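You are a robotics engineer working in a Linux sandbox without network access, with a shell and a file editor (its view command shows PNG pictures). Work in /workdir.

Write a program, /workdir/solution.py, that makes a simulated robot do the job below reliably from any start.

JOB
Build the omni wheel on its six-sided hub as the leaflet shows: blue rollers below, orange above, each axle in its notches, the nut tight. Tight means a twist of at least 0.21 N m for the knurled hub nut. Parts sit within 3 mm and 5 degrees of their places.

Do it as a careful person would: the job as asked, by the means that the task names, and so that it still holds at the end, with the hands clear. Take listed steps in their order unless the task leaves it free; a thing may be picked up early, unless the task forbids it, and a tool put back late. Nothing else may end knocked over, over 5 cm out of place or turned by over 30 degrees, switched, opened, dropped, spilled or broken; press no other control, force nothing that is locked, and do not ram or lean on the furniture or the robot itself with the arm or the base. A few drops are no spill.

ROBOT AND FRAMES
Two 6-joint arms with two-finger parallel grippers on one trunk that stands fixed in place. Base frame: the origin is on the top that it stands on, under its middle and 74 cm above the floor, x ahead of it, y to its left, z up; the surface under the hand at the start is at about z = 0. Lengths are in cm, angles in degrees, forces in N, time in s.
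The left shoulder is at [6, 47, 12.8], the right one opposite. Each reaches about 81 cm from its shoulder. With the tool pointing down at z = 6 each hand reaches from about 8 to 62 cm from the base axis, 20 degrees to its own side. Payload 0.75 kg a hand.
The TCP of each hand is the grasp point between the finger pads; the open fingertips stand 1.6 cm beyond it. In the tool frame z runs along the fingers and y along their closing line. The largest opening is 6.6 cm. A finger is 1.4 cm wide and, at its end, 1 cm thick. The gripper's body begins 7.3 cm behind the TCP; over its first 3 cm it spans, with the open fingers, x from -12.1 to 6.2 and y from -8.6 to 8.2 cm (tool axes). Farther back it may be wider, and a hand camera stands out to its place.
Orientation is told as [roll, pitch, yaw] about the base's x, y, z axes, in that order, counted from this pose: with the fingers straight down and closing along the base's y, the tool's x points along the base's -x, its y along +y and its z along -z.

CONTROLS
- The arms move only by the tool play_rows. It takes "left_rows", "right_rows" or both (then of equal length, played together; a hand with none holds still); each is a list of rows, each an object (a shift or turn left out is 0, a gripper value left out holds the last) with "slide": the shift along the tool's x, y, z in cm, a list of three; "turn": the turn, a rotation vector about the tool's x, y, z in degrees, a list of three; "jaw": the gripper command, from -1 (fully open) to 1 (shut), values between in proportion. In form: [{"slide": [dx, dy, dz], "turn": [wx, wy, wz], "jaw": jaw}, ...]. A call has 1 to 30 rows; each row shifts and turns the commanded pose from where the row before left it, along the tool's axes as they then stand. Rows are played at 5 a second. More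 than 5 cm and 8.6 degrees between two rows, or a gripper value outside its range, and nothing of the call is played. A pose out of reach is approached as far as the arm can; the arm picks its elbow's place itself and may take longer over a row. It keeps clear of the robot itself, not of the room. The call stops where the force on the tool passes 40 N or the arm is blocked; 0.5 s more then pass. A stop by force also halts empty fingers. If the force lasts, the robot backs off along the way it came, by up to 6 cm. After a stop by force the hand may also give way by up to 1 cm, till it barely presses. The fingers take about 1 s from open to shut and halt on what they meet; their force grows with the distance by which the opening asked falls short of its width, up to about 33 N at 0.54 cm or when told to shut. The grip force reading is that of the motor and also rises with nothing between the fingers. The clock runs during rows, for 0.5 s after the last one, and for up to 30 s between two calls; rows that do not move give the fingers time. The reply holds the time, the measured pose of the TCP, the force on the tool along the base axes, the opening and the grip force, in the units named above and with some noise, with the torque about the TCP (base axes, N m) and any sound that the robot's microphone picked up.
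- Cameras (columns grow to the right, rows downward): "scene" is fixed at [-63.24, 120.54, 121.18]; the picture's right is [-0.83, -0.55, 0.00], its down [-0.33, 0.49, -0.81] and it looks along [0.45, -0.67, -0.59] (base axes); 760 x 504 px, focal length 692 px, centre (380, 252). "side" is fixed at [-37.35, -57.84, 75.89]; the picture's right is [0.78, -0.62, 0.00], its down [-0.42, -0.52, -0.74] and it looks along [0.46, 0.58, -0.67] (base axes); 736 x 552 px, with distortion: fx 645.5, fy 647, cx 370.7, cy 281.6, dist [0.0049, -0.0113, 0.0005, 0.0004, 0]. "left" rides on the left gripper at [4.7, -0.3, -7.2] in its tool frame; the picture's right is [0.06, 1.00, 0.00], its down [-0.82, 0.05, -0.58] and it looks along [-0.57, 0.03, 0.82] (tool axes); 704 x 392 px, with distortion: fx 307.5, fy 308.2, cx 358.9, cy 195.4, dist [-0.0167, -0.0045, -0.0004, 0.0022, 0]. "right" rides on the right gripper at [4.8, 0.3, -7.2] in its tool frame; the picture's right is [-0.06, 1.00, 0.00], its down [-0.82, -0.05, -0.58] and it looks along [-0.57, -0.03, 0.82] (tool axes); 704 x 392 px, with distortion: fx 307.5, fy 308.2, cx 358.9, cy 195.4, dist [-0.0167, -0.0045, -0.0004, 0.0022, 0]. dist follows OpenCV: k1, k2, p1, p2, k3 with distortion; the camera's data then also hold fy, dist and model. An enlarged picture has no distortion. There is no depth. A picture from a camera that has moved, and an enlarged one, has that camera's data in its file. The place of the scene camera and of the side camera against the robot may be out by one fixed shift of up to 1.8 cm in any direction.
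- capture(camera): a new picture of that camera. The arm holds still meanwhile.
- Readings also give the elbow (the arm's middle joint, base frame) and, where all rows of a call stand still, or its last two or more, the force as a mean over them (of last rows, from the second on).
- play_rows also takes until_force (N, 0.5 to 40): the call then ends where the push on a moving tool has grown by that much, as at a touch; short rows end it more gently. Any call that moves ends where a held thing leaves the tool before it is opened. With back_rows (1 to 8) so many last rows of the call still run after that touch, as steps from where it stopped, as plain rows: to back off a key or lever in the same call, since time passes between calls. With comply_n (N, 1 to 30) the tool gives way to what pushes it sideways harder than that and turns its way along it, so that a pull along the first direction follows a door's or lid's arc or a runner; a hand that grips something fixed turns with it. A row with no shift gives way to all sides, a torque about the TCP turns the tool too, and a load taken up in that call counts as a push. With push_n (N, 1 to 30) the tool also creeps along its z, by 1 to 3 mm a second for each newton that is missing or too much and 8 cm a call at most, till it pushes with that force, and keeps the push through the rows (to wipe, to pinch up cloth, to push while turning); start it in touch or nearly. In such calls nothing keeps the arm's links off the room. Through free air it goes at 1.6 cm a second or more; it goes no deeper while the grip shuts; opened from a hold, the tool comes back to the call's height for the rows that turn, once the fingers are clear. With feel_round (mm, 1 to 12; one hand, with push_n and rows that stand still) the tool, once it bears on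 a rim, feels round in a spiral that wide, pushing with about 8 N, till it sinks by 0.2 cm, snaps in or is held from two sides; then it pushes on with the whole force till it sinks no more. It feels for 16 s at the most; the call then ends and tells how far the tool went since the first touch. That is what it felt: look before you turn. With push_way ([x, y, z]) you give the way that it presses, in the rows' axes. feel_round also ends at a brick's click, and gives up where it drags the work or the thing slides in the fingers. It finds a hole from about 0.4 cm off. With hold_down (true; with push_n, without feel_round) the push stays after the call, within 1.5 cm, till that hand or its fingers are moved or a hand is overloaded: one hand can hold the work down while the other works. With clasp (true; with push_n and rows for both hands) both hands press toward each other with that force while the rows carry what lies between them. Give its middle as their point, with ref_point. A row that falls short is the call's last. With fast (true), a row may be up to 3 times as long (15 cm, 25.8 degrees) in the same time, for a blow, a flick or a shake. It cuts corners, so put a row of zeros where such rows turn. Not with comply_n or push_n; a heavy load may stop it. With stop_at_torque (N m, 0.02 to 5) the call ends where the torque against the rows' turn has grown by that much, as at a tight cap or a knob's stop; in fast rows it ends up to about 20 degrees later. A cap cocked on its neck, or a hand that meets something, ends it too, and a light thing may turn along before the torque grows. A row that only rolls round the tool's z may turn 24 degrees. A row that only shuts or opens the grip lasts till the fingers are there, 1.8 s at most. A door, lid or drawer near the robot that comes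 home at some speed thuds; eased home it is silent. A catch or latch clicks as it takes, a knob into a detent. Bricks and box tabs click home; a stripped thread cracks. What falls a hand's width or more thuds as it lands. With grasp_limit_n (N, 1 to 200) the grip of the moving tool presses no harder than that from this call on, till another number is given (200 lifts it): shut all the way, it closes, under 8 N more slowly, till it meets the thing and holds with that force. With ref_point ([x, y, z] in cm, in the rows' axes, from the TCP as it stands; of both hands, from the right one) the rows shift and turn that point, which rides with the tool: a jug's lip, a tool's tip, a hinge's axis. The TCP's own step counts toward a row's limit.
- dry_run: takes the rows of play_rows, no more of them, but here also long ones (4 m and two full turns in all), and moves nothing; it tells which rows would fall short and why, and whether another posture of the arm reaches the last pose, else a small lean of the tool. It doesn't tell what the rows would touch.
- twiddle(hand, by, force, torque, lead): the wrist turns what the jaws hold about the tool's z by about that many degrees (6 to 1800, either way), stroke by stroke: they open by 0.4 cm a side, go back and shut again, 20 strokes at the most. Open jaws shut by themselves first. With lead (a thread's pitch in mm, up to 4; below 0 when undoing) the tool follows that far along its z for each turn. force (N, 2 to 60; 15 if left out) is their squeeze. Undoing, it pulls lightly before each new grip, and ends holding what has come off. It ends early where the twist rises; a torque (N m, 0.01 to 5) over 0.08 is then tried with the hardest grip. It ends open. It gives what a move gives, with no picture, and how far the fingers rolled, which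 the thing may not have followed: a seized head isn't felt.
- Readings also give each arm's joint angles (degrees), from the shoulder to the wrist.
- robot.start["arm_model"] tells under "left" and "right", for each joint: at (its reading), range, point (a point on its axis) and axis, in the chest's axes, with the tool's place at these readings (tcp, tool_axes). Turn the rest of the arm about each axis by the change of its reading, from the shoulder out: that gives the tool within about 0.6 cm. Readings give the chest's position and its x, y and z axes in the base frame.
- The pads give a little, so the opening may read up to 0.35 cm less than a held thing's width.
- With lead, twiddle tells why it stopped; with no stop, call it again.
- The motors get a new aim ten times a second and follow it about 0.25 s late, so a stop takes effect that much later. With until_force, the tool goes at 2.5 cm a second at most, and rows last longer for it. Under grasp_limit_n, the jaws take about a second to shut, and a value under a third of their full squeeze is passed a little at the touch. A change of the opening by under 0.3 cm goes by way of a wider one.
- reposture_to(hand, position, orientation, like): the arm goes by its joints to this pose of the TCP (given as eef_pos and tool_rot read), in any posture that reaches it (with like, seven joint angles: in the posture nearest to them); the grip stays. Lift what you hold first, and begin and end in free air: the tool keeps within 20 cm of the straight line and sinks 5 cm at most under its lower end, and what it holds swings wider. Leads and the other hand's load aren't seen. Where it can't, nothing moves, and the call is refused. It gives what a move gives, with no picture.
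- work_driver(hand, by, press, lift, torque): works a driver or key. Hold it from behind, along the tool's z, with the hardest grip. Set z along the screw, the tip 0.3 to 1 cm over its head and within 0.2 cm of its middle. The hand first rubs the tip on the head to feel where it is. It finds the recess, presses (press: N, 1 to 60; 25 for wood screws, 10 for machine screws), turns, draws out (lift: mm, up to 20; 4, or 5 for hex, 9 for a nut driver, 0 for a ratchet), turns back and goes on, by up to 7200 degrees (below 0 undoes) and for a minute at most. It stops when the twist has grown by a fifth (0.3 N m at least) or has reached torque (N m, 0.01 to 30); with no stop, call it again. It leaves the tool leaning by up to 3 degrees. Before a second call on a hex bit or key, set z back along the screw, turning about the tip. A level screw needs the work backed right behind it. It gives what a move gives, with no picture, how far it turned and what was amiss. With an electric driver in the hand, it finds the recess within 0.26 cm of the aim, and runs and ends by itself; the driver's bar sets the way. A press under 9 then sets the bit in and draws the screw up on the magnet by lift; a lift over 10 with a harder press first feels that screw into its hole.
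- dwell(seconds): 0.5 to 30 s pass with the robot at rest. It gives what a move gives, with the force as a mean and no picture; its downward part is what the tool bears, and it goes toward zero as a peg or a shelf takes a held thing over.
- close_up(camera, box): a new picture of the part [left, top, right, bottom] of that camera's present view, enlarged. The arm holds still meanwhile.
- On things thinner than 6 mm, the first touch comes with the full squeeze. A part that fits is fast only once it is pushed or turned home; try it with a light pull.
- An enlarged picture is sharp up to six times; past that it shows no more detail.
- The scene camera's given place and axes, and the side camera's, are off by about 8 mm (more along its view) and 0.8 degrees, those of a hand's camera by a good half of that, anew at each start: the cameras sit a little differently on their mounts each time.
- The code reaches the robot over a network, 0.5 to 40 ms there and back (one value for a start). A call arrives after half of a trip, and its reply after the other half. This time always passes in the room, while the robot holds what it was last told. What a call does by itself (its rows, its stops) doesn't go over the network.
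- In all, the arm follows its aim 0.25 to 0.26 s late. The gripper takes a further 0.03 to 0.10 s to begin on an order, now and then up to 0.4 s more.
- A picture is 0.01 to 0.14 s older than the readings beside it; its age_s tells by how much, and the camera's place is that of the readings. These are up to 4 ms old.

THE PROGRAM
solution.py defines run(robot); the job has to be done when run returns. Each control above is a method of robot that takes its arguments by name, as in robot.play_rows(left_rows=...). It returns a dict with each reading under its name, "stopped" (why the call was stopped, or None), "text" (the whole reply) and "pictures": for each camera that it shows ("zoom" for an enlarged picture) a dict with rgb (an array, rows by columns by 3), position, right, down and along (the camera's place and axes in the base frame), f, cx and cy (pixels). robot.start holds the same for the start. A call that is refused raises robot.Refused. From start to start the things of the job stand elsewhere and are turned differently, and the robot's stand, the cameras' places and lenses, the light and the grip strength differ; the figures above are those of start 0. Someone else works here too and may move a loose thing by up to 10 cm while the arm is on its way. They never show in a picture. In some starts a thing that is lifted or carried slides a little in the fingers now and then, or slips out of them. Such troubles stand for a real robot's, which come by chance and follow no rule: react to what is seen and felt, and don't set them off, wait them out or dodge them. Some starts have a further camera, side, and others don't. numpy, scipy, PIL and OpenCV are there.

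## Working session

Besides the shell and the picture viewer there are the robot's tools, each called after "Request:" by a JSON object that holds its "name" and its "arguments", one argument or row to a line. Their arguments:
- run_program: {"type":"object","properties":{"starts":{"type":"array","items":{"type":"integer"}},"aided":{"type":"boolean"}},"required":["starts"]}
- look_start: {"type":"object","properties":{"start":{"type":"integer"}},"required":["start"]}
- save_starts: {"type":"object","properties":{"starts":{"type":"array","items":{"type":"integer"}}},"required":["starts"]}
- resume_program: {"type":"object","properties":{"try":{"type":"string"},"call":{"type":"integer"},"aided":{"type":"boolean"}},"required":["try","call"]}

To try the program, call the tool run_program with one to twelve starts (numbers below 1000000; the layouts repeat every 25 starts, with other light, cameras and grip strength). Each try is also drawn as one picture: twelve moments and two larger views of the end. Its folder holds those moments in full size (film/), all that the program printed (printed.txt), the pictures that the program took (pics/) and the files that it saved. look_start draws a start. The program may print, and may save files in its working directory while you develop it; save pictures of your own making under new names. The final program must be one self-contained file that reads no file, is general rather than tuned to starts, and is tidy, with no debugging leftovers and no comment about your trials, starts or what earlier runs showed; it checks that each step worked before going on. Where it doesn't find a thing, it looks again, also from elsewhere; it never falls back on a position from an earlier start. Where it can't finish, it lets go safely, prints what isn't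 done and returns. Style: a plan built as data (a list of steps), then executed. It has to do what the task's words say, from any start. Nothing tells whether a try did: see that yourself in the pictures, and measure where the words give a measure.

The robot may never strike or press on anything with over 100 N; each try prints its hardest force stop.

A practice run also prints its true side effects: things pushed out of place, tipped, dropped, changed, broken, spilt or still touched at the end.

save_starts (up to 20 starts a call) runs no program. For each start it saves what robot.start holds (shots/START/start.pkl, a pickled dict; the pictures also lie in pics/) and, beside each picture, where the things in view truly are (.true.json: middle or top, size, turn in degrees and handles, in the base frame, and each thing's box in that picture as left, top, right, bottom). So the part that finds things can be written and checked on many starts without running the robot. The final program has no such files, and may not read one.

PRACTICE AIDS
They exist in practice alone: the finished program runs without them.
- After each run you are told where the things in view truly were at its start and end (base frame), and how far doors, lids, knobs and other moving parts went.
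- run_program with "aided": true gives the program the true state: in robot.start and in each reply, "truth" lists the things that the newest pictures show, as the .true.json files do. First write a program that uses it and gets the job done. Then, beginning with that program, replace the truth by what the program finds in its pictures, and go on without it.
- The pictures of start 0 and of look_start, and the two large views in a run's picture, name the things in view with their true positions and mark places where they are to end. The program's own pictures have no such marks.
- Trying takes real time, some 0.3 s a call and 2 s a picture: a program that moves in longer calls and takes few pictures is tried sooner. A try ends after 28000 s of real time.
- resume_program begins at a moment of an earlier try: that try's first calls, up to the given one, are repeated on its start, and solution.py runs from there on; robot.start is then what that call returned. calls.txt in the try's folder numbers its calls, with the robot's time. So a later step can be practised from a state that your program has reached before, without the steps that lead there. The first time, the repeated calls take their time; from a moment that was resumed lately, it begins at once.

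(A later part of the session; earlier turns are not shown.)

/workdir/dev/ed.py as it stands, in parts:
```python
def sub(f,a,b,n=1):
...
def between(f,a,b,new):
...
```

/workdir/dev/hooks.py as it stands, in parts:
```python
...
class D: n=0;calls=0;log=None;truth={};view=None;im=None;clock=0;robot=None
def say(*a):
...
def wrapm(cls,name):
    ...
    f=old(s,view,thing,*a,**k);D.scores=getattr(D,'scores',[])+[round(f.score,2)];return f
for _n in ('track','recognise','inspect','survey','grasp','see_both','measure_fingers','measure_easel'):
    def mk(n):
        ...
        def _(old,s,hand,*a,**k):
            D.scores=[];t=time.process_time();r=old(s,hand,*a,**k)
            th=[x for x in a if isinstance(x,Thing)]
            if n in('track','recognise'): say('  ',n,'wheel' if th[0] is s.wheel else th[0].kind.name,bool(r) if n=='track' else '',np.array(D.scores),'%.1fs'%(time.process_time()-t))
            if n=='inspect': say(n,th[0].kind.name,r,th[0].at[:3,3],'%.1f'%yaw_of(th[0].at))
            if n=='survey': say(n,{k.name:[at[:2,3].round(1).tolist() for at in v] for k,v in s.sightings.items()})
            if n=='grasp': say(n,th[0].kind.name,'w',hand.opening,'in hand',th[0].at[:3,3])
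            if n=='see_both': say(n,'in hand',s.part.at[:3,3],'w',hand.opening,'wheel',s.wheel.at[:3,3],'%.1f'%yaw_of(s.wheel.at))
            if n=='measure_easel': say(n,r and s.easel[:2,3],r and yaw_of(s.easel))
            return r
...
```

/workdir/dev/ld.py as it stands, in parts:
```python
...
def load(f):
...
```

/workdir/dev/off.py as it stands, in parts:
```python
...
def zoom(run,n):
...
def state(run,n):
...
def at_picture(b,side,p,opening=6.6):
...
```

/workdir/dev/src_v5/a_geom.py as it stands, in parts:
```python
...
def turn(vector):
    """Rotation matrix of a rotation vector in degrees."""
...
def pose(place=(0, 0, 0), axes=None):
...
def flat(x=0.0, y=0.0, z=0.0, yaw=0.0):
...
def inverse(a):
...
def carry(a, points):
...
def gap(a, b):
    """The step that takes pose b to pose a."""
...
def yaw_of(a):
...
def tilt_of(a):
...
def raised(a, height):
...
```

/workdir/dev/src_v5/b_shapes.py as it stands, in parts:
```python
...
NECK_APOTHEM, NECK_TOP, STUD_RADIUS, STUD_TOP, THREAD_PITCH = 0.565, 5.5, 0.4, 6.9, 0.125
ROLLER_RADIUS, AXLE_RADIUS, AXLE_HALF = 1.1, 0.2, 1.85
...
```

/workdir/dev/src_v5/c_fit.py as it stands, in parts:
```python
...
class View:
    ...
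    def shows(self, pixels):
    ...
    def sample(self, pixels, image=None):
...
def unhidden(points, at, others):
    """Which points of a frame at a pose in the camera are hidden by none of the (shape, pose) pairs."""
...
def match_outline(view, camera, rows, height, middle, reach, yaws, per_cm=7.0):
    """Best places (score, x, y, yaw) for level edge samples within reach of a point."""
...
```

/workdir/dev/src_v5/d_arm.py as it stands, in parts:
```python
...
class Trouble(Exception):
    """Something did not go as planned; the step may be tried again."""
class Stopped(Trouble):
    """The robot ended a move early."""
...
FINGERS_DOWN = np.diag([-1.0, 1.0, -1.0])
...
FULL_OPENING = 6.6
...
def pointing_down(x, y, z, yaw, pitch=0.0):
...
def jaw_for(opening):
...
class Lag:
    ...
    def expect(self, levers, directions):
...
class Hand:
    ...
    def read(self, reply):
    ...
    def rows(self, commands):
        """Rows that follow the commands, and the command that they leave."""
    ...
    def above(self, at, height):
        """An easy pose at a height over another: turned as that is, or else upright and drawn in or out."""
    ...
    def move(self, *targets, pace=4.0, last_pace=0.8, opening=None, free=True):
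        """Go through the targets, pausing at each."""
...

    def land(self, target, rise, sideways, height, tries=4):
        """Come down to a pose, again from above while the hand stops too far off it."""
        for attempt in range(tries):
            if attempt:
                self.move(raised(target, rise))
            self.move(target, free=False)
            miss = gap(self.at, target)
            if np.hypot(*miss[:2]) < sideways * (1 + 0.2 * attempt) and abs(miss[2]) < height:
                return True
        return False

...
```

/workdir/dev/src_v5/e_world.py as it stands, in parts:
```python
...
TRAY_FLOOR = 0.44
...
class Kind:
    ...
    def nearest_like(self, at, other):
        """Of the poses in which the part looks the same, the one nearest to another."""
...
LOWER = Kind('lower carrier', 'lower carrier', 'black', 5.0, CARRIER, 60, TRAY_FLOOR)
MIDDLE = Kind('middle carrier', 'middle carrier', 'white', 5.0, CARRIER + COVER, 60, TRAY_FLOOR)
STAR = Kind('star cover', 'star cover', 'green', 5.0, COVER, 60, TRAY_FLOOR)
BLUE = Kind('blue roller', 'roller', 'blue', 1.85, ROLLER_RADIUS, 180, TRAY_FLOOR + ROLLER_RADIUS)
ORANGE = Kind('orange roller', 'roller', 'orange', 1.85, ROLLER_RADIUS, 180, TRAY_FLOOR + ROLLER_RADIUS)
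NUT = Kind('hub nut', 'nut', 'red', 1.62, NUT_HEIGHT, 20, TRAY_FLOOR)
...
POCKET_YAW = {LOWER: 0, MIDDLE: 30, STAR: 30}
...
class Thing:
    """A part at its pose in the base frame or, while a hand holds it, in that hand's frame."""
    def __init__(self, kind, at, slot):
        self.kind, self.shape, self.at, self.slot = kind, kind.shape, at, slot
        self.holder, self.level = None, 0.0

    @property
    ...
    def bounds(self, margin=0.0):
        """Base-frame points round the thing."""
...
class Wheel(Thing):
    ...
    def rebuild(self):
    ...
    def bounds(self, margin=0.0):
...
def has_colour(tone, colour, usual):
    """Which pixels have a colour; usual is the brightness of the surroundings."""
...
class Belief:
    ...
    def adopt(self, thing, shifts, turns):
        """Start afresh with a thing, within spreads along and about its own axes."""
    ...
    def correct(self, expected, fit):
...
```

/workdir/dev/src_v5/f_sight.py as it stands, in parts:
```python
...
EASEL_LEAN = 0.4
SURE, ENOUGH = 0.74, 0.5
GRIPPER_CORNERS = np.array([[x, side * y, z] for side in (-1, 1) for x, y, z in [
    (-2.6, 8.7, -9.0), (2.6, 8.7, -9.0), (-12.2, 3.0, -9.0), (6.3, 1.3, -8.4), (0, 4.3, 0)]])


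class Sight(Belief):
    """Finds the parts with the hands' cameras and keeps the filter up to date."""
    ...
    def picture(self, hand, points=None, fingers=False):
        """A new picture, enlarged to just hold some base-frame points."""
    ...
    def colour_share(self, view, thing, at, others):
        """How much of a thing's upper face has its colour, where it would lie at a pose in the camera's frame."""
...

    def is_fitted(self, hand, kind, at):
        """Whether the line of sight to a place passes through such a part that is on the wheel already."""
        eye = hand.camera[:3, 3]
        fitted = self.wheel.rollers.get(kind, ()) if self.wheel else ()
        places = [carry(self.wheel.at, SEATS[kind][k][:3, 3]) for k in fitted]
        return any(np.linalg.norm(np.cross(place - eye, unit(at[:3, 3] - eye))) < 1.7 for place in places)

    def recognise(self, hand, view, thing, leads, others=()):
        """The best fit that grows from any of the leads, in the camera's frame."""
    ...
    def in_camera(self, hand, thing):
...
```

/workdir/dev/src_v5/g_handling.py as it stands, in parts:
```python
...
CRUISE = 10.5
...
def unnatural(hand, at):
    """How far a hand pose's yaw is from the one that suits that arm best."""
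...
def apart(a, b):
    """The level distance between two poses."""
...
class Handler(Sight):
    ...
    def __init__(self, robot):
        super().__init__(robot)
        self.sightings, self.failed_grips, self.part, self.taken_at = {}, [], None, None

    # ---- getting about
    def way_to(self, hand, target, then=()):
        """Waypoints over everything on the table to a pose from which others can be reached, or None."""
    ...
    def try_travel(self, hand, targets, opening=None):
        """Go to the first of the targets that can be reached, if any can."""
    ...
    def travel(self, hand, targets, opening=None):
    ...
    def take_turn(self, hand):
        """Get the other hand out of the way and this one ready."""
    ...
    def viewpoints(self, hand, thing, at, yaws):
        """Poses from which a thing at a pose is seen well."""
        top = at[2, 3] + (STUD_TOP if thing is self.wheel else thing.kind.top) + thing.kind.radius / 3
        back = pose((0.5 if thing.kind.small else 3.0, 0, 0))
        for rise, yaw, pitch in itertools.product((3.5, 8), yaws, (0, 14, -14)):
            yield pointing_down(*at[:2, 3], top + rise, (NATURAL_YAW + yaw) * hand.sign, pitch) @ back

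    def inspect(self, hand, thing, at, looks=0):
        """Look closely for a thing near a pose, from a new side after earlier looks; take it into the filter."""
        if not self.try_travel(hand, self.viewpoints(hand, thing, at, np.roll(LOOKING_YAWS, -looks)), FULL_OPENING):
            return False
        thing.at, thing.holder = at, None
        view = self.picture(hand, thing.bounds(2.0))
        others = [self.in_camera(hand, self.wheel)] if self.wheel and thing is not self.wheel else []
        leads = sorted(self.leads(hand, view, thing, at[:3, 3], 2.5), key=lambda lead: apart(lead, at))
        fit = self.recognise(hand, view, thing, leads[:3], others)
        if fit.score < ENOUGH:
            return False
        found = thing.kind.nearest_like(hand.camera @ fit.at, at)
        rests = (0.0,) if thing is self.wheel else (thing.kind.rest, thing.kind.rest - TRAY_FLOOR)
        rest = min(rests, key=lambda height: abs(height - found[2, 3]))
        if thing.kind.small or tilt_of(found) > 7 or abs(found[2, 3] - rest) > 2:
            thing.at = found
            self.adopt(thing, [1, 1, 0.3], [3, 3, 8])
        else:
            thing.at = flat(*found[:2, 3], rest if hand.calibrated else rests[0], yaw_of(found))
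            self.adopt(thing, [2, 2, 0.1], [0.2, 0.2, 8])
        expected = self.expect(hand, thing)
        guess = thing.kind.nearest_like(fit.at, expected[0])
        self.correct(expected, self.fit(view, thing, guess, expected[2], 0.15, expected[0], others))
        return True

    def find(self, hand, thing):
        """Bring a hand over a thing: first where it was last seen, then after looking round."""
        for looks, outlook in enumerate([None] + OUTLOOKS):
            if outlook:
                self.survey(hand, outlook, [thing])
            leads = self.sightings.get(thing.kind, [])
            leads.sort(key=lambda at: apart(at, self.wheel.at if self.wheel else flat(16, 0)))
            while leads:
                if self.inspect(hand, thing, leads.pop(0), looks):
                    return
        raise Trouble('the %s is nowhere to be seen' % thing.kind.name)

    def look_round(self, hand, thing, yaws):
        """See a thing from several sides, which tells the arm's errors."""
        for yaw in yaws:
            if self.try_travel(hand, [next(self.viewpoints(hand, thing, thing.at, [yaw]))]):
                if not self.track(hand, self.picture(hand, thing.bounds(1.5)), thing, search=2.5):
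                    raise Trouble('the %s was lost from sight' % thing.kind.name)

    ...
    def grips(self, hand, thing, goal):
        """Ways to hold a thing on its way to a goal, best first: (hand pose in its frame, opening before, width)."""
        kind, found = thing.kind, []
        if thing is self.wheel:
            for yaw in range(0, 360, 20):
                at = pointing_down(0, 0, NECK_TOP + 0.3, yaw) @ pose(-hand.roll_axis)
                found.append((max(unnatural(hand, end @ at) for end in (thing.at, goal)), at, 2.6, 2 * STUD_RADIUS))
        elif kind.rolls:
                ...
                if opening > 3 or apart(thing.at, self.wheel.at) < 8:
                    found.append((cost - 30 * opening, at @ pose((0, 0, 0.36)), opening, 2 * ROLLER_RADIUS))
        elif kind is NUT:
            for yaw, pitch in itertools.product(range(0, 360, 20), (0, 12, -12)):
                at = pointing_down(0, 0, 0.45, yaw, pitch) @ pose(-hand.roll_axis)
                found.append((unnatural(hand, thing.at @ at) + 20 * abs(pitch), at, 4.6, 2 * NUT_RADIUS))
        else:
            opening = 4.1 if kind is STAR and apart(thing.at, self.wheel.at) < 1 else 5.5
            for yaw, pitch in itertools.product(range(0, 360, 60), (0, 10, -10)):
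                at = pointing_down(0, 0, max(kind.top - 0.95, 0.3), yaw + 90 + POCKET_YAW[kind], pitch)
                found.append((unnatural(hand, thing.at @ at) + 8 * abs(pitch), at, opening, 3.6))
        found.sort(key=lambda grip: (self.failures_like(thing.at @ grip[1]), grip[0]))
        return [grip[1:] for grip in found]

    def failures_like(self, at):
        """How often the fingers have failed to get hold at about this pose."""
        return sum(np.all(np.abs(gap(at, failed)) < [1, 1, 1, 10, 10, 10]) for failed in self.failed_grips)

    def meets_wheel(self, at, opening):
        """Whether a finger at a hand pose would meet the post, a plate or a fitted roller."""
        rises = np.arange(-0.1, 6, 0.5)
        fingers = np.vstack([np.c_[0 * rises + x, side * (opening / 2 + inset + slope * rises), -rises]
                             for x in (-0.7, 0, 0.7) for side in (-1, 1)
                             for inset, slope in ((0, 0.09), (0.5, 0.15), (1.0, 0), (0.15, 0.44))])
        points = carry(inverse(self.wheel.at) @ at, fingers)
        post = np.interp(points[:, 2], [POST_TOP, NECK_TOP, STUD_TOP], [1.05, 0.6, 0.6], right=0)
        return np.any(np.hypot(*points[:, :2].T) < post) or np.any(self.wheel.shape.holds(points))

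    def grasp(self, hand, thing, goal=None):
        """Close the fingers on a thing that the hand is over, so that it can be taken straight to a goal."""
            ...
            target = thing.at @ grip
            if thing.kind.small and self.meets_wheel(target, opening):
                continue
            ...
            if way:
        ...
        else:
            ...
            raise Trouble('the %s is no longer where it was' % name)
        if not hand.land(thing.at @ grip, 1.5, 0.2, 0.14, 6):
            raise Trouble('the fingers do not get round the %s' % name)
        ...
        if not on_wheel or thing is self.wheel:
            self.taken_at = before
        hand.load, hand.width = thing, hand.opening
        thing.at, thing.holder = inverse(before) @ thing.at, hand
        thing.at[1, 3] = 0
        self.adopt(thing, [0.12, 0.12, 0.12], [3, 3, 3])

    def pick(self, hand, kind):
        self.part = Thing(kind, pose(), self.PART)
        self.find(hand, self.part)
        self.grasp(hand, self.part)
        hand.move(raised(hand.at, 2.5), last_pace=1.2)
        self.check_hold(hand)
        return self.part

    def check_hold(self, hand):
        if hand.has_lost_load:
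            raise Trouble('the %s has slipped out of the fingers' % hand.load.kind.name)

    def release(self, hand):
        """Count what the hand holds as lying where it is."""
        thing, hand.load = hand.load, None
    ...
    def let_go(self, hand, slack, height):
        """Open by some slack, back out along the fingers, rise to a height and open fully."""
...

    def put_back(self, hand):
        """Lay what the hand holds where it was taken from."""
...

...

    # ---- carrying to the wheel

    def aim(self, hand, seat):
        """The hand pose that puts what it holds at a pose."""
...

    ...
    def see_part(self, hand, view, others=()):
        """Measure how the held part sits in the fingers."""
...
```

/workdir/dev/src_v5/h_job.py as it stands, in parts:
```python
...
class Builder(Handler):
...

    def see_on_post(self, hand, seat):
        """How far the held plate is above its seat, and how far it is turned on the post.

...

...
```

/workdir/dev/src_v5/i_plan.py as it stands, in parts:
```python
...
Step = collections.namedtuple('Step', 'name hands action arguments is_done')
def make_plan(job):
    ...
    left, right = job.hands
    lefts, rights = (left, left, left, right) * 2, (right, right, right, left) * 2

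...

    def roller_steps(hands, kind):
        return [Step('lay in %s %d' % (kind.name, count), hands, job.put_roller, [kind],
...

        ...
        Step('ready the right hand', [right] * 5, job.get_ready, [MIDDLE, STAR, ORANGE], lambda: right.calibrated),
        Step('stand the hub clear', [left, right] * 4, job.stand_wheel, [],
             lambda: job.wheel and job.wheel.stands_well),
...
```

View /workdir/v/m.png

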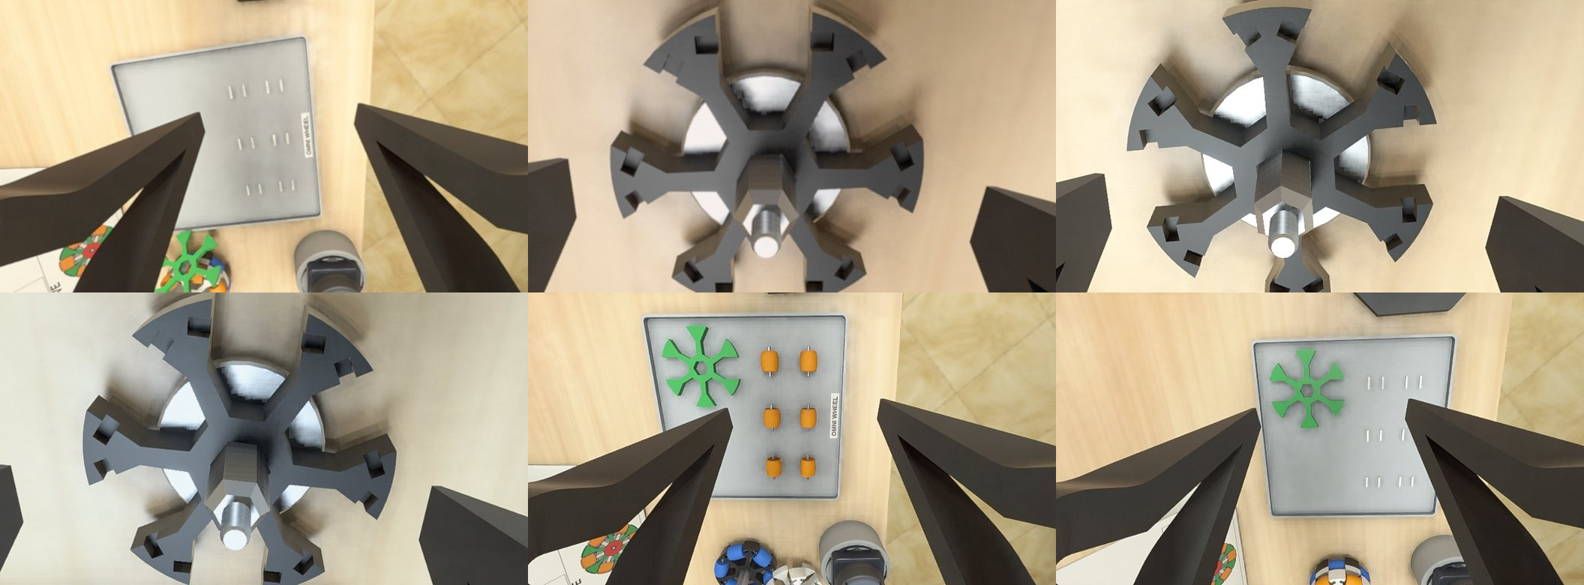

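```bash
cd /workdir && cat > dev/p1.py <<'EOF'
from ed import *
# gentle landing
sub('src/d_arm.py','def land(self, target, rise, sideways, height, tries=4):','def land(self, target, rise, sideways, height, tries=4, pace=0.8):')
sub('src/d_arm.py','            self.move(target, free=False)\n','            self.move(target, last_pace=pace, free=False)\n')
sub('src/g_handling.py','1.5, 0.2, 0.14, 6):','1.5, 0.2, 0.14, tries=5, pace=0.45):')
# neighbours
sub('src/e_world.py',"        self.holder, self.level = None, 0.0\n","        self.holder, self.level, self.neighbours = None, 0.0, np.zeros((0, 3))\n")
sub('src/f_sight.py','''    def is_fitted(self''','''    def askew_leads(self, hand, view, thing, middle):
        """Poses near a point at which a picture suggests that a plate lies, at any height and slant."""
        kind, camera, found = thing.kind, hand.camera, []
        for height, (slant, count) in itertools.product(np.arange(-1, 12, 1.4), SLANTS):
            for way in np.arange(count) * 360 / count:
                plane = flat(*middle[:2], height, way) @ pose(axes=turn([slant, 0, 0]))
                matches = match_outline(view, inverse(plane) @ camera, kind.outline, 0, (0, 0), 7, range(0, 60, 4), 5)
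                found += [(score, plane @ flat(x, y, -kind.top, yaw)) for score, x, y, yaw in matches]
        leads = (at for _, at in sorted(found, key=lambda match: -match[0])
                 if -1.5 < at[2, 3] - kind.radius * np.hypot(*at[:2, 2]) < STUD_TOP
                 and self.colour_share(view, thing, inverse(camera) @ at, ()) > 0.5)
        return list(itertools.islice(leads, 12))

    def parts_round(self, hand, view, thing):
        """Points beside a thing at which a picture shows other loose parts."""
        ticks, back, eye = np.arange(-4, 4.1, 0.2), inverse(hand.camera), hand.camera[:3, 3]
        height = 0 if thing.kind.rolls else thing.kind.top / 2
        points = thing.at[:3, 3] + [[x, y, height] for x in ticks for y in ticks]
        pixels = view.pixels(carry(back, points))
        tone = view.sample(pixels[None])[0]
        coloured = np.any([has_colour(tone, kind.colour, 0) for kind in (BLUE, ORANGE, STAR, NUT)], 0)
        points = points[coloured & view.shows(pixels)]
        ground = eye + (points - eye) * eye[2] / (eye[2] - points[:, 2:])
        return points[unhidden(ground, back, [self.in_camera(hand, known) for known in (thing, self.wheel) if known])]

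    def is_fitted(self''')
sub('src/f_sight.py',"SURE, ENOUGH = 0.74, 0.5\n","SURE, ENOUGH = 0.74, 0.5\n# slants at which a fallen plate is looked for, each in so many directions\nSLANTS = ((0, 1), (14, 6), (28, 10), (42, 14))\n")
sub('src/g_handling.py',"        self.sightings, self.failed_grips, self.part, self.taken_at = {}, [], None, None\n",
"        self.sightings, self.failed_grips, self.part, self.fallen_plate = {}, [], None, None\n        self.taken_at, self.free_place = None, None\n")
sub('src/g_handling.py',"""thing.kind.radius / 3
""","""thing.kind.radius / 3
        if self.wheel and apart(at, self.wheel.at) < 8:
            top = max(top, STUD_TOP - 2)
""")
between('src/g_handling.py',"        fit = self.recognise(hand, view, thing, leads[:3], others)","    def find(self",'''        fit = self.recognise(hand, view, thing, leads[:3] + [at] * (thing is self.fallen_plate), others)
        if fit.score < ENOUGH:
            return False
        found = thing.kind.nearest_like(hand.camera @ fit.at, at)
        rests = (0.0,) if thing is self.wheel else (thing.kind.rest, thing.kind.rest - TRAY_FLOOR)
        rest = min(rests, key=lambda height: abs(height - found[2, 3]))
        if thing.kind.small or thing is self.fallen_plate or tilt_of(found) > 7 or abs(found[2, 3] - rest) > 2:
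            thing.at = found
            self.adopt(thing, [1, 1, 0.3], [3, 3, 8])
        else:
            thing.at = flat(*found[:2, 3], rest if hand.calibrated else rests[0], yaw_of(found))
            self.adopt(thing, [2, 2, 0.1], [0.2, 0.2, 8])
        expected = self.expect(hand, thing)
        guess = thing.kind.nearest_like(fit.at, expected[0])
        self.correct(expected, self.fit(view, thing, guess, expected[2], 0.15, expected[0], others))
        if thing is not self.wheel:
            thing.neighbours = self.parts_round(hand, view, thing)
        return True

''')
sub('src/g_handling.py','''    def look_round(self''','''    def find_askew(self, hand, plate):
        """Look for a fallen plate, however it lies, round the place where it fell and round the wheel."""
        for yaw, place in itertools.product((0, -50, 50), (plate.at, self.wheel.at)):
            over = flat(*place[:2, 3], 7)
            if self.try_travel(hand, self.viewpoints(hand, plate, over, (yaw, yaw / 2)), FULL_OPENING):
                view = self.picture(hand)
                fit = self.recognise(hand, view, plate, self.askew_leads(hand, view, plate, place[:3, 3]))
                if fit.score > ENOUGH and self.inspect(hand, plate, hand.camera @ fit.at):
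                    return True
        return False

    def look_round(self''')
between('src/g_handling.py',"        else:\n            opening = 4.1","    def meets_wheel",'''        else:
            opening = 4.1 if kind is STAR and apart(thing.at, self.wheel.at) < 1 else 5.5
            for yaw, pitch in itertools.product(range(0, 360, 60), (0, 10, -10, 20, -20)):
                at = pointing_down(0, 0, max(kind.top - 0.95, 0.3), yaw + 90 + POCKET_YAW[kind], pitch)
                lean = tilt_of(thing.at @ at @ pose(axes=FINGERS_DOWN))
                found.append((unnatural(hand, thing.at @ at) + 3 * abs(pitch) + 5 * lean, at, opening, 3.6))
        found.sort(key=lambda grip: (self.drawbacks(thing, thing.at @ grip[1], grip[2]), grip[0]))
        return [grip[1:] for grip in found]

    def drawbacks(self, thing, at, opening):
        """Counts against a hand pose: other parts under the fingers, and failed grips that were much like it."""
        along, across, _ = np.abs(carry(inverse(at), thing.neighbours)).T
        count = 2 * (np.sum((along < 0.7) & (np.abs(across - opening / 2 - 0.4) < 0.6)) > 6)
        for failed in self.failed_grips:
            if apart(at, failed) < 1:
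                count += int(abs(at[:3, 1] @ failed[:3, 1]) > 0.75) + int(np.abs(gap(at, failed)).max() < 10)
        return count

''')
sub('src/g_handling.py','''opening, 2 * ROLLER_RADIUS))
''','''opening, 2 * ROLLER_RADIUS))
            for yaw, pitch in itertools.product((90, -90), (0, 12, -12, 24, -24)):
                at = level @ pointing_down(0, 0, 0, yaw, pitch) @ pose((0, 0, 0.45))
                found.append((100 + 3 * abs(pitch) + unnatural(hand, thing.at @ at) / 2.5, at, 4.5, 2 * AXLE_HALF))
''')
sub('src/g_handling.py',"            if thing.kind.small and self.meets_wheel(target, opening):","            if (thing.kind.small or thing is self.fallen_plate) and self.meets_wheel(target, opening):")
sub('src/g_handling.py',"""            self.taken_at = before
""","""            self.taken_at = before
        if not on_wheel and not thing.kind.small and thing is not self.fallen_plate:
            self.free_place = thing.at
""")
between('src/g_handling.py',"    def pick(self","    def check_hold",'''    def pick(self, hand, kind):
        """Find a part and lift it. A roller that could only be taken by its ends is laid aside and taken anew."""
        for _ in range(3):
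            self.part = Thing(kind, pose(), self.PART)
            self.find(hand, self.part)
            self.grasp(hand, self.part)
            hand.move(raised(hand.at, 2.5), last_pace=1.2)
            self.check_hold(hand)
            if not kind.rolls or hand.width < AXLE_HALF + ROLLER_RADIUS:
                return
            self.lay_aside(hand)
        raise Trouble('the fingers find no room beside the %s' % kind.name)

''')
between('src/g_handling.py',"    def put_back(self","    # ---- carrying",'''    def put_down(self, hand, poses=()):
        """Lay down what the hand holds: at the first of some hand poses in reach, or where it was taken from."""
        thing = hand.load
        at = next((at for at in poses if self.way_to(hand, raised(at, 2.0), [at])), self.taken_at)
        self.travel(hand, [raised(at, 2.0)])
        hand.move(raised(at, 0.1), last_pace=0.5, free=False)
        self.let_go(hand, 1.0, CRUISE)
        self.sightings.setdefault(thing.kind, []).append(thing.kind.nearest_like(thing.at, flat(yaw=yaw_of(thing.at))))

    def lay_aside(self, hand):
        """Lay what the hand holds level in the free place that the last plate has left."""
        place = raised(self.free_place, hand.load.kind.rest - TRAY_FLOOR)
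        poses = [self.aim(hand, place @ flat(yaw=yaw)) for yaw in range(0, 360, 20)]
        self.put_down(hand, sorted(poses, key=lambda at: abs(unnatural(hand, at) - 40)))

    def empty_hands(self):
        """Get both hands empty and up in free air. After a fall the wheel is to be looked over."""
        for hand in self.hands:
            thing = hand.load
            if thing:
                hand.read(self.robot.dwell(seconds=0.5))
            if thing and hand.has_lost_load:
                self.release(hand)
                self.wheel.stands_well = False
                if thing is not self.wheel and not thing.kind.small:
                    self.fallen_plate = thing
            if hand.load:
                hand.move(hand.above(hand.at, max(CRUISE, hand.at[2, 3])), last_pace=1.0)
                self.take_turn(hand)
                self.put_down(hand)
            elif hand.at[2, 3] < CRUISE - 1:
                self.let_go(hand, 0.45, CRUISE)

''')
sub('src/h_job.py','''    def see_on_post(self''','''    def recover_plate(self, hand):
        """See where a fallen plate has come to rest. It may be on its seat; if it lies askew, lay it level."""
        wheel, plate = self.wheel, self.fallen_plate
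        self.take_turn(hand)
        if self.find_askew(hand, plate):
            x, y, z = plate.at[:3, 3]
            level = tilt_of(plate.at) < 3.5
            if level and apart(plate.at, wheel.at) < 3 and z < wheel.height + 0.4:
                wheel.at = flat(x, y, 0, yaw_of(plate.at))
                wheel.plates.append(plate.kind)
                wheel.rebuild()
            elif level and z < TRAY_FLOOR + 0.5:
                self.sightings[plate.kind] = [plate.at]
            else:
                self.part = plate
                self.grasp(hand, plate)
                hand.move(raised(hand.at, 3), hand.above(hand.at, CRUISE + 3), pace=0.8, last_pace=1.5)
                self.see_part(hand, self.picture(hand, plate.bounds(0.5)))
                self.lay_aside(hand)
        self.sightings[wheel.kind] = self.sightings.get(wheel.kind, []) + [wheel.at]
        self.fallen_plate = None

    def see_on_post(self''')
sub('src/h_job.py',"        self.sightings[wheel.kind] = self.sightings.get(wheel.kind, []) + [wheel.at]\n","")
sub('src/i_plan.py',"(left, left, left, right) * 2, (right, right, right, left) * 2","(left, left, left, right) * 3, (right, right, right, left) * 3")
sub('src/i_plan.py',"        Step('stand the hub clear'","        Step('see to a fallen plate', [None] * 6, job.recover_plate, [], lambda: job.fallen_plate is None),\n        Step('stand the hub clear'")
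EOF
cd dev && python p1.py && cd .. && grep -n "put_back" src/*.py dev/hooks.py
```

```text
(no output)
```

```bash
cd /workdir && cat > dev/p2.py <<'EOF'
from ed import *
sub('src/i_plan.py',"        Step('see to a fallen plate', [None] * 6, job.recover_plate, [], lambda: job.fallen_plate is None),\n",
"        *(recovery_step(hands, kind) for hands, kind in ((lefts, LOWER), (rights, MIDDLE), (rights, STAR))),\n")
sub('src/i_plan.py',"    def roller_steps(","""    def recovery_step(hands, kind):
        return Step('see to a fallen ' + kind.name, hands, job.recover_plate, [],
                    lambda: not job.fallen_plate or job.fallen_plate.kind is not kind)

    def roller_steps(""")
sub('dev/hooks.py',"'measure_fingers','measure_easel'):","'measure_fingers','measure_easel','find_askew','lay_aside'):")
sub('dev/hooks.py',"            if n=='survey':","            if n=='inspect' and r and th[0] is not s.wheel: say('  neighbours',len(th[0].neighbours),'tilt %.1f'%tilt_of(th[0].at))\n            if n=='find_askew': say('NOTE askew',r,th[0].at[:3,3],'tilt %.1f'%tilt_of(th[0].at),'%.1fs'%(time.process_time()-t))\n            if n=='lay_aside': say('NOTE laid aside')\n            if n=='survey':")
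EOF
cd dev && python p2.py && cd .. && ./mk.sh full && cat > dev/t30.py <<'EOF'
from off import *
import time
ims=[]
for run,ns,kind,side in (('044_start9',range(145,155),STAR,1),('044_start11',range(80,89),MIDDLE,1),('044_start10',[22,23],LOWER,0)):
  for n in ns:
    b=state(run,n);b.fallen_plate=None;p=zoom(run,n);h,v=at_picture(b,side,p)
    px=v.pixels(carry(inverse(h.camera),b.wheel.at[:3,3]+[0,0,4]))
    if not v.shows(px[None])[0]: continue
    t=Thing(kind,pose(),None);t0=time.process_time();L=b.askew_leads(h,v,t,b.wheel.at[:3,3]);t1=time.process_time()
    f=Sight.recognise(b,h,v,t,L);at=h.camera@f.at
    print(run,n,len(L),'%.1f %.1f s'%(t1-t0,time.process_time()-t1),'%.2f'%f.score,at[:3,3],'%.0f'%tilt_of(at),np.array(S.D.scores));S.D.scores=[]
    im=p['rgb'].copy()
    if f.count:
        for q in v.pixels(carry(f.at,f.rows[::2,:3])): cv2.circle(im,tuple(np.round(q).astype(int)),0,(255,0,255),-1)
    x,y=np.clip(px.astype(int),120,[im.shape[1]-120,im.shape[0]-120]);ims.append(im[y-120:y+120,x-120:x+120])
while len(ims)%6: ims.append(ims[0]*0)
Image.fromarray(np.vstack([np.hstack(ims[i:i+6]) for i in range(0,len(ims),6)])).save('/workdir/v/m.png')
EOF
cd dev && python t30.py
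```

```text
044_start9 145 12 17.3 0.1 s 0.90 [20.02 -2.87  4.61] 51 [0.9]
044_start9 148 12 18.5 0.0 s 0.82 [20.03 -2.75  4.29] 50 [0.82]
044_start9 149 12 21.1 0.0 s 0.77 [20.08 -2.56  4.33] 49 [0.77]
044_start9 150 12 15.8 0.0 s 0.79 [19.91 -2.6   4.19] 41 [0.79]
044_start9 152 12 17.6 0.0 s 0.83 [20.2  -1.92  3.92] 44 [0.83]
044_start9 153 12 19.7 0.0 s 0.76 [20.05 -2.44  4.23] 48 [0.76]
044_start11 80 12 22.8 1.2 s 0.28 [13.78  6.33  0.27] 26 [0.22 0.23 0.24 0.24 0.24 0.25 0.24 0.23 0.23 0.22 0.24 0.28]
044_start11 83 12 19.2 0.6 s 0.73 [9.96 6.62 1.45] 18 [0.65 0.56 0.48 0.47 0.73 0.43 0.49 0.4  0.42 0.46 0.45 0.44]
044_start11 84 12 21.9 0.8 s 0.72 [10.11  6.73  1.29] 18 [0.71 0.54 0.72 0.43 0.46 0.51 0.56 0.44 0.47 0.42 0.71 0.42]
044_start11 85 12 18.4 0.7 s 0.34 [11.65  2.06  0.6 ] 10 [0.3  0.34 0.26 0.31 0.26 0.25 0.26 0.3  0.31 0.25 0.26 0.28]
044_start10 22 12 20.7 0.1 s 0.82 [18.31 -1.4   0.97] 0 [0.82]
044_start10 23 12 18.1 0.6 s 0.65 [18.54 -1.67  0.46] 6 [0.65 0.61 0.63 0.62 0.6  0.64 0.58 0.6  0.61 0.5  0.59 0.52]
```

View /workdir/v/m.png

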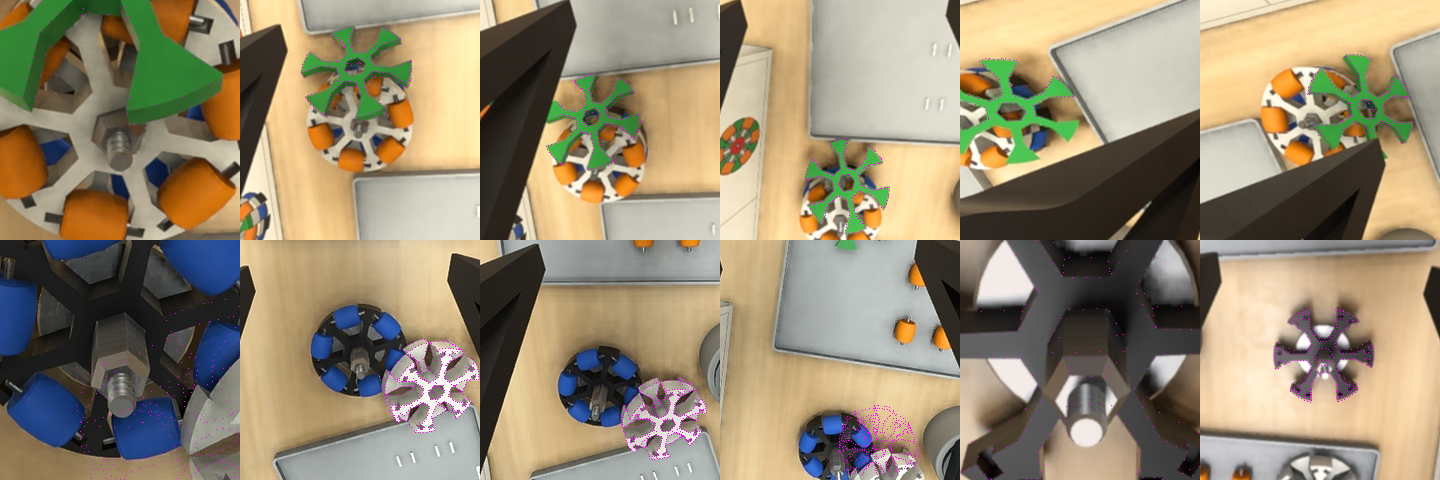

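```bash
cd /workdir && cat > dev/p3.py <<'EOF'
from ed import *
sub('src/f_sight.py',"np.arange(-1, 12, 1.4), SLANTS","range(-1, 12, 2), SLANTS")
sub('src/f_sight.py',"(0, 0), 7, range(0, 60, 4), 5)","(0, 0), 8, range(0, 60, 5), 3.5)")
sub('src/f_sight.py',"((0, 1), (14, 6), (28, 10), (42, 14))","((0, 1), (17, 7), (34, 12), (50, 16))")
sub('src/g_handling.py',"range(0, 360, 60), (0, 10, -10, 20, -20)):","range(0, 360, 60), (0, 10, -10, 20, -20, 30, -30)):")
EOF
cd dev && python p3.py && cd .. && ./mk.sh full && cd dev && python t30.py; cat > e27.py <<'EOF'
# practice only: drop many parts, on the move
class Inj: rng=None;n=collections.Counter();last=None;k=0;phase=0;frac=0;most={'lower carrier':2,'middle carrier':2,'star cover':2,'hub nut':2,'blue roller':3,'orange roller':3}
@wrapm(Hand,'play')
def _(old,h,rows,**o):
    if Inj.rng is None:
        Inj.rng=np.random.default_rng(7+int(abs(D.robot.start['left_joint angles'][3])*1000+abs(D.robot.start['right_eef_pos'][1])*100))
    t=h.load
    if t is not None and not isinstance(t,Wheel):
        if t is not Inj.last:
            Inj.last=t;Inj.k=0;Inj.frac=Inj.rng.uniform(.2,1)
            Inj.phase=int(Inj.rng.choice([1,2,2,2,2,2,2,2,3])) if Inj.n[t.kind]<Inj.most[t.kind.name] and Inj.rng.uniform()<(.45 if t.kind.rolls else 1) else 0
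        Inj.k+=1
        if Inj.k==Inj.phase:
            Inj.n[t.kind]+=1;k=min(int(len(rows)*Inj.frac),len(rows)-1);rows=[dict(r) for r in rows[:k+2]];rows[k]['jaw']=jaw_for(h.opening+1.0)
            old(h,rows[:30]+[{}]*(k+2>len(rows)));say('NOTE DROP',t.kind.name,'at',t.place[:3,3]);old(h,[{'jaw':1},{},{}])
            h.command,h.aligned=h.reading,False
            raise Stopped('left the tool')
    return old(h,rows,**o)
EOF
cd .. && ./mk.sh e27
```

```text
044_start9 145 12 8.7 0.1 s 0.90 [20.02 -2.87  4.61] 51 [0.9]
044_start9 148 12 8.7 0.0 s 0.82 [20.03 -2.76  4.34] 51 [0.82]
044_start9 149 12 7.0 0.0 s 0.76 [20.06 -2.58  4.39] 50 [0.76]
044_start9 150 12 7.4 0.0 s 0.77 [19.93 -2.73  4.26] 36 [0.77]
044_start9 152 12 9.1 0.0 s 0.86 [20.08 -2.08  4.07] 42 [0.86]
044_start9 153 12 8.5 0.0 s 0.76 [20.05 -2.48  4.33] 49 [0.76]
044_start11 80 12 9.6 1.1 s 0.25 [15.41  5.8   1.94] 16 [0.25 0.22 0.21 0.19 0.23 0.24 0.23 0.17 0.25 0.19 0.2  0.22]
044_start11 83 12 7.5 0.0 s 0.77 [9.96 6.59 1.48] 18 [0.77]
044_start11 84 12 6.9 0.0 s 0.75 [10.1   6.51  1.53] 18 [0.75]
044_start11 85 12 10.0 0.5 s 0.28 [13.   -1.86  2.91] 19 [0.23 0.23 0.25 0.23 0.24 0.22 0.23 0.25 0.24 0.23 0.23 0.28]
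044_start10 22 12 9.6 0.1 s 0.82 [18.31 -1.4   0.97] 0 [0.82]
044_start10 23 12 8.9 0.4 s 0.63 [18.59 -1.76  0.39] 9 [0.63 0.61 0.49 0.6  0.62 0.6  0.4  0.6  0.59 0.58 0.57 0.6 ]
```

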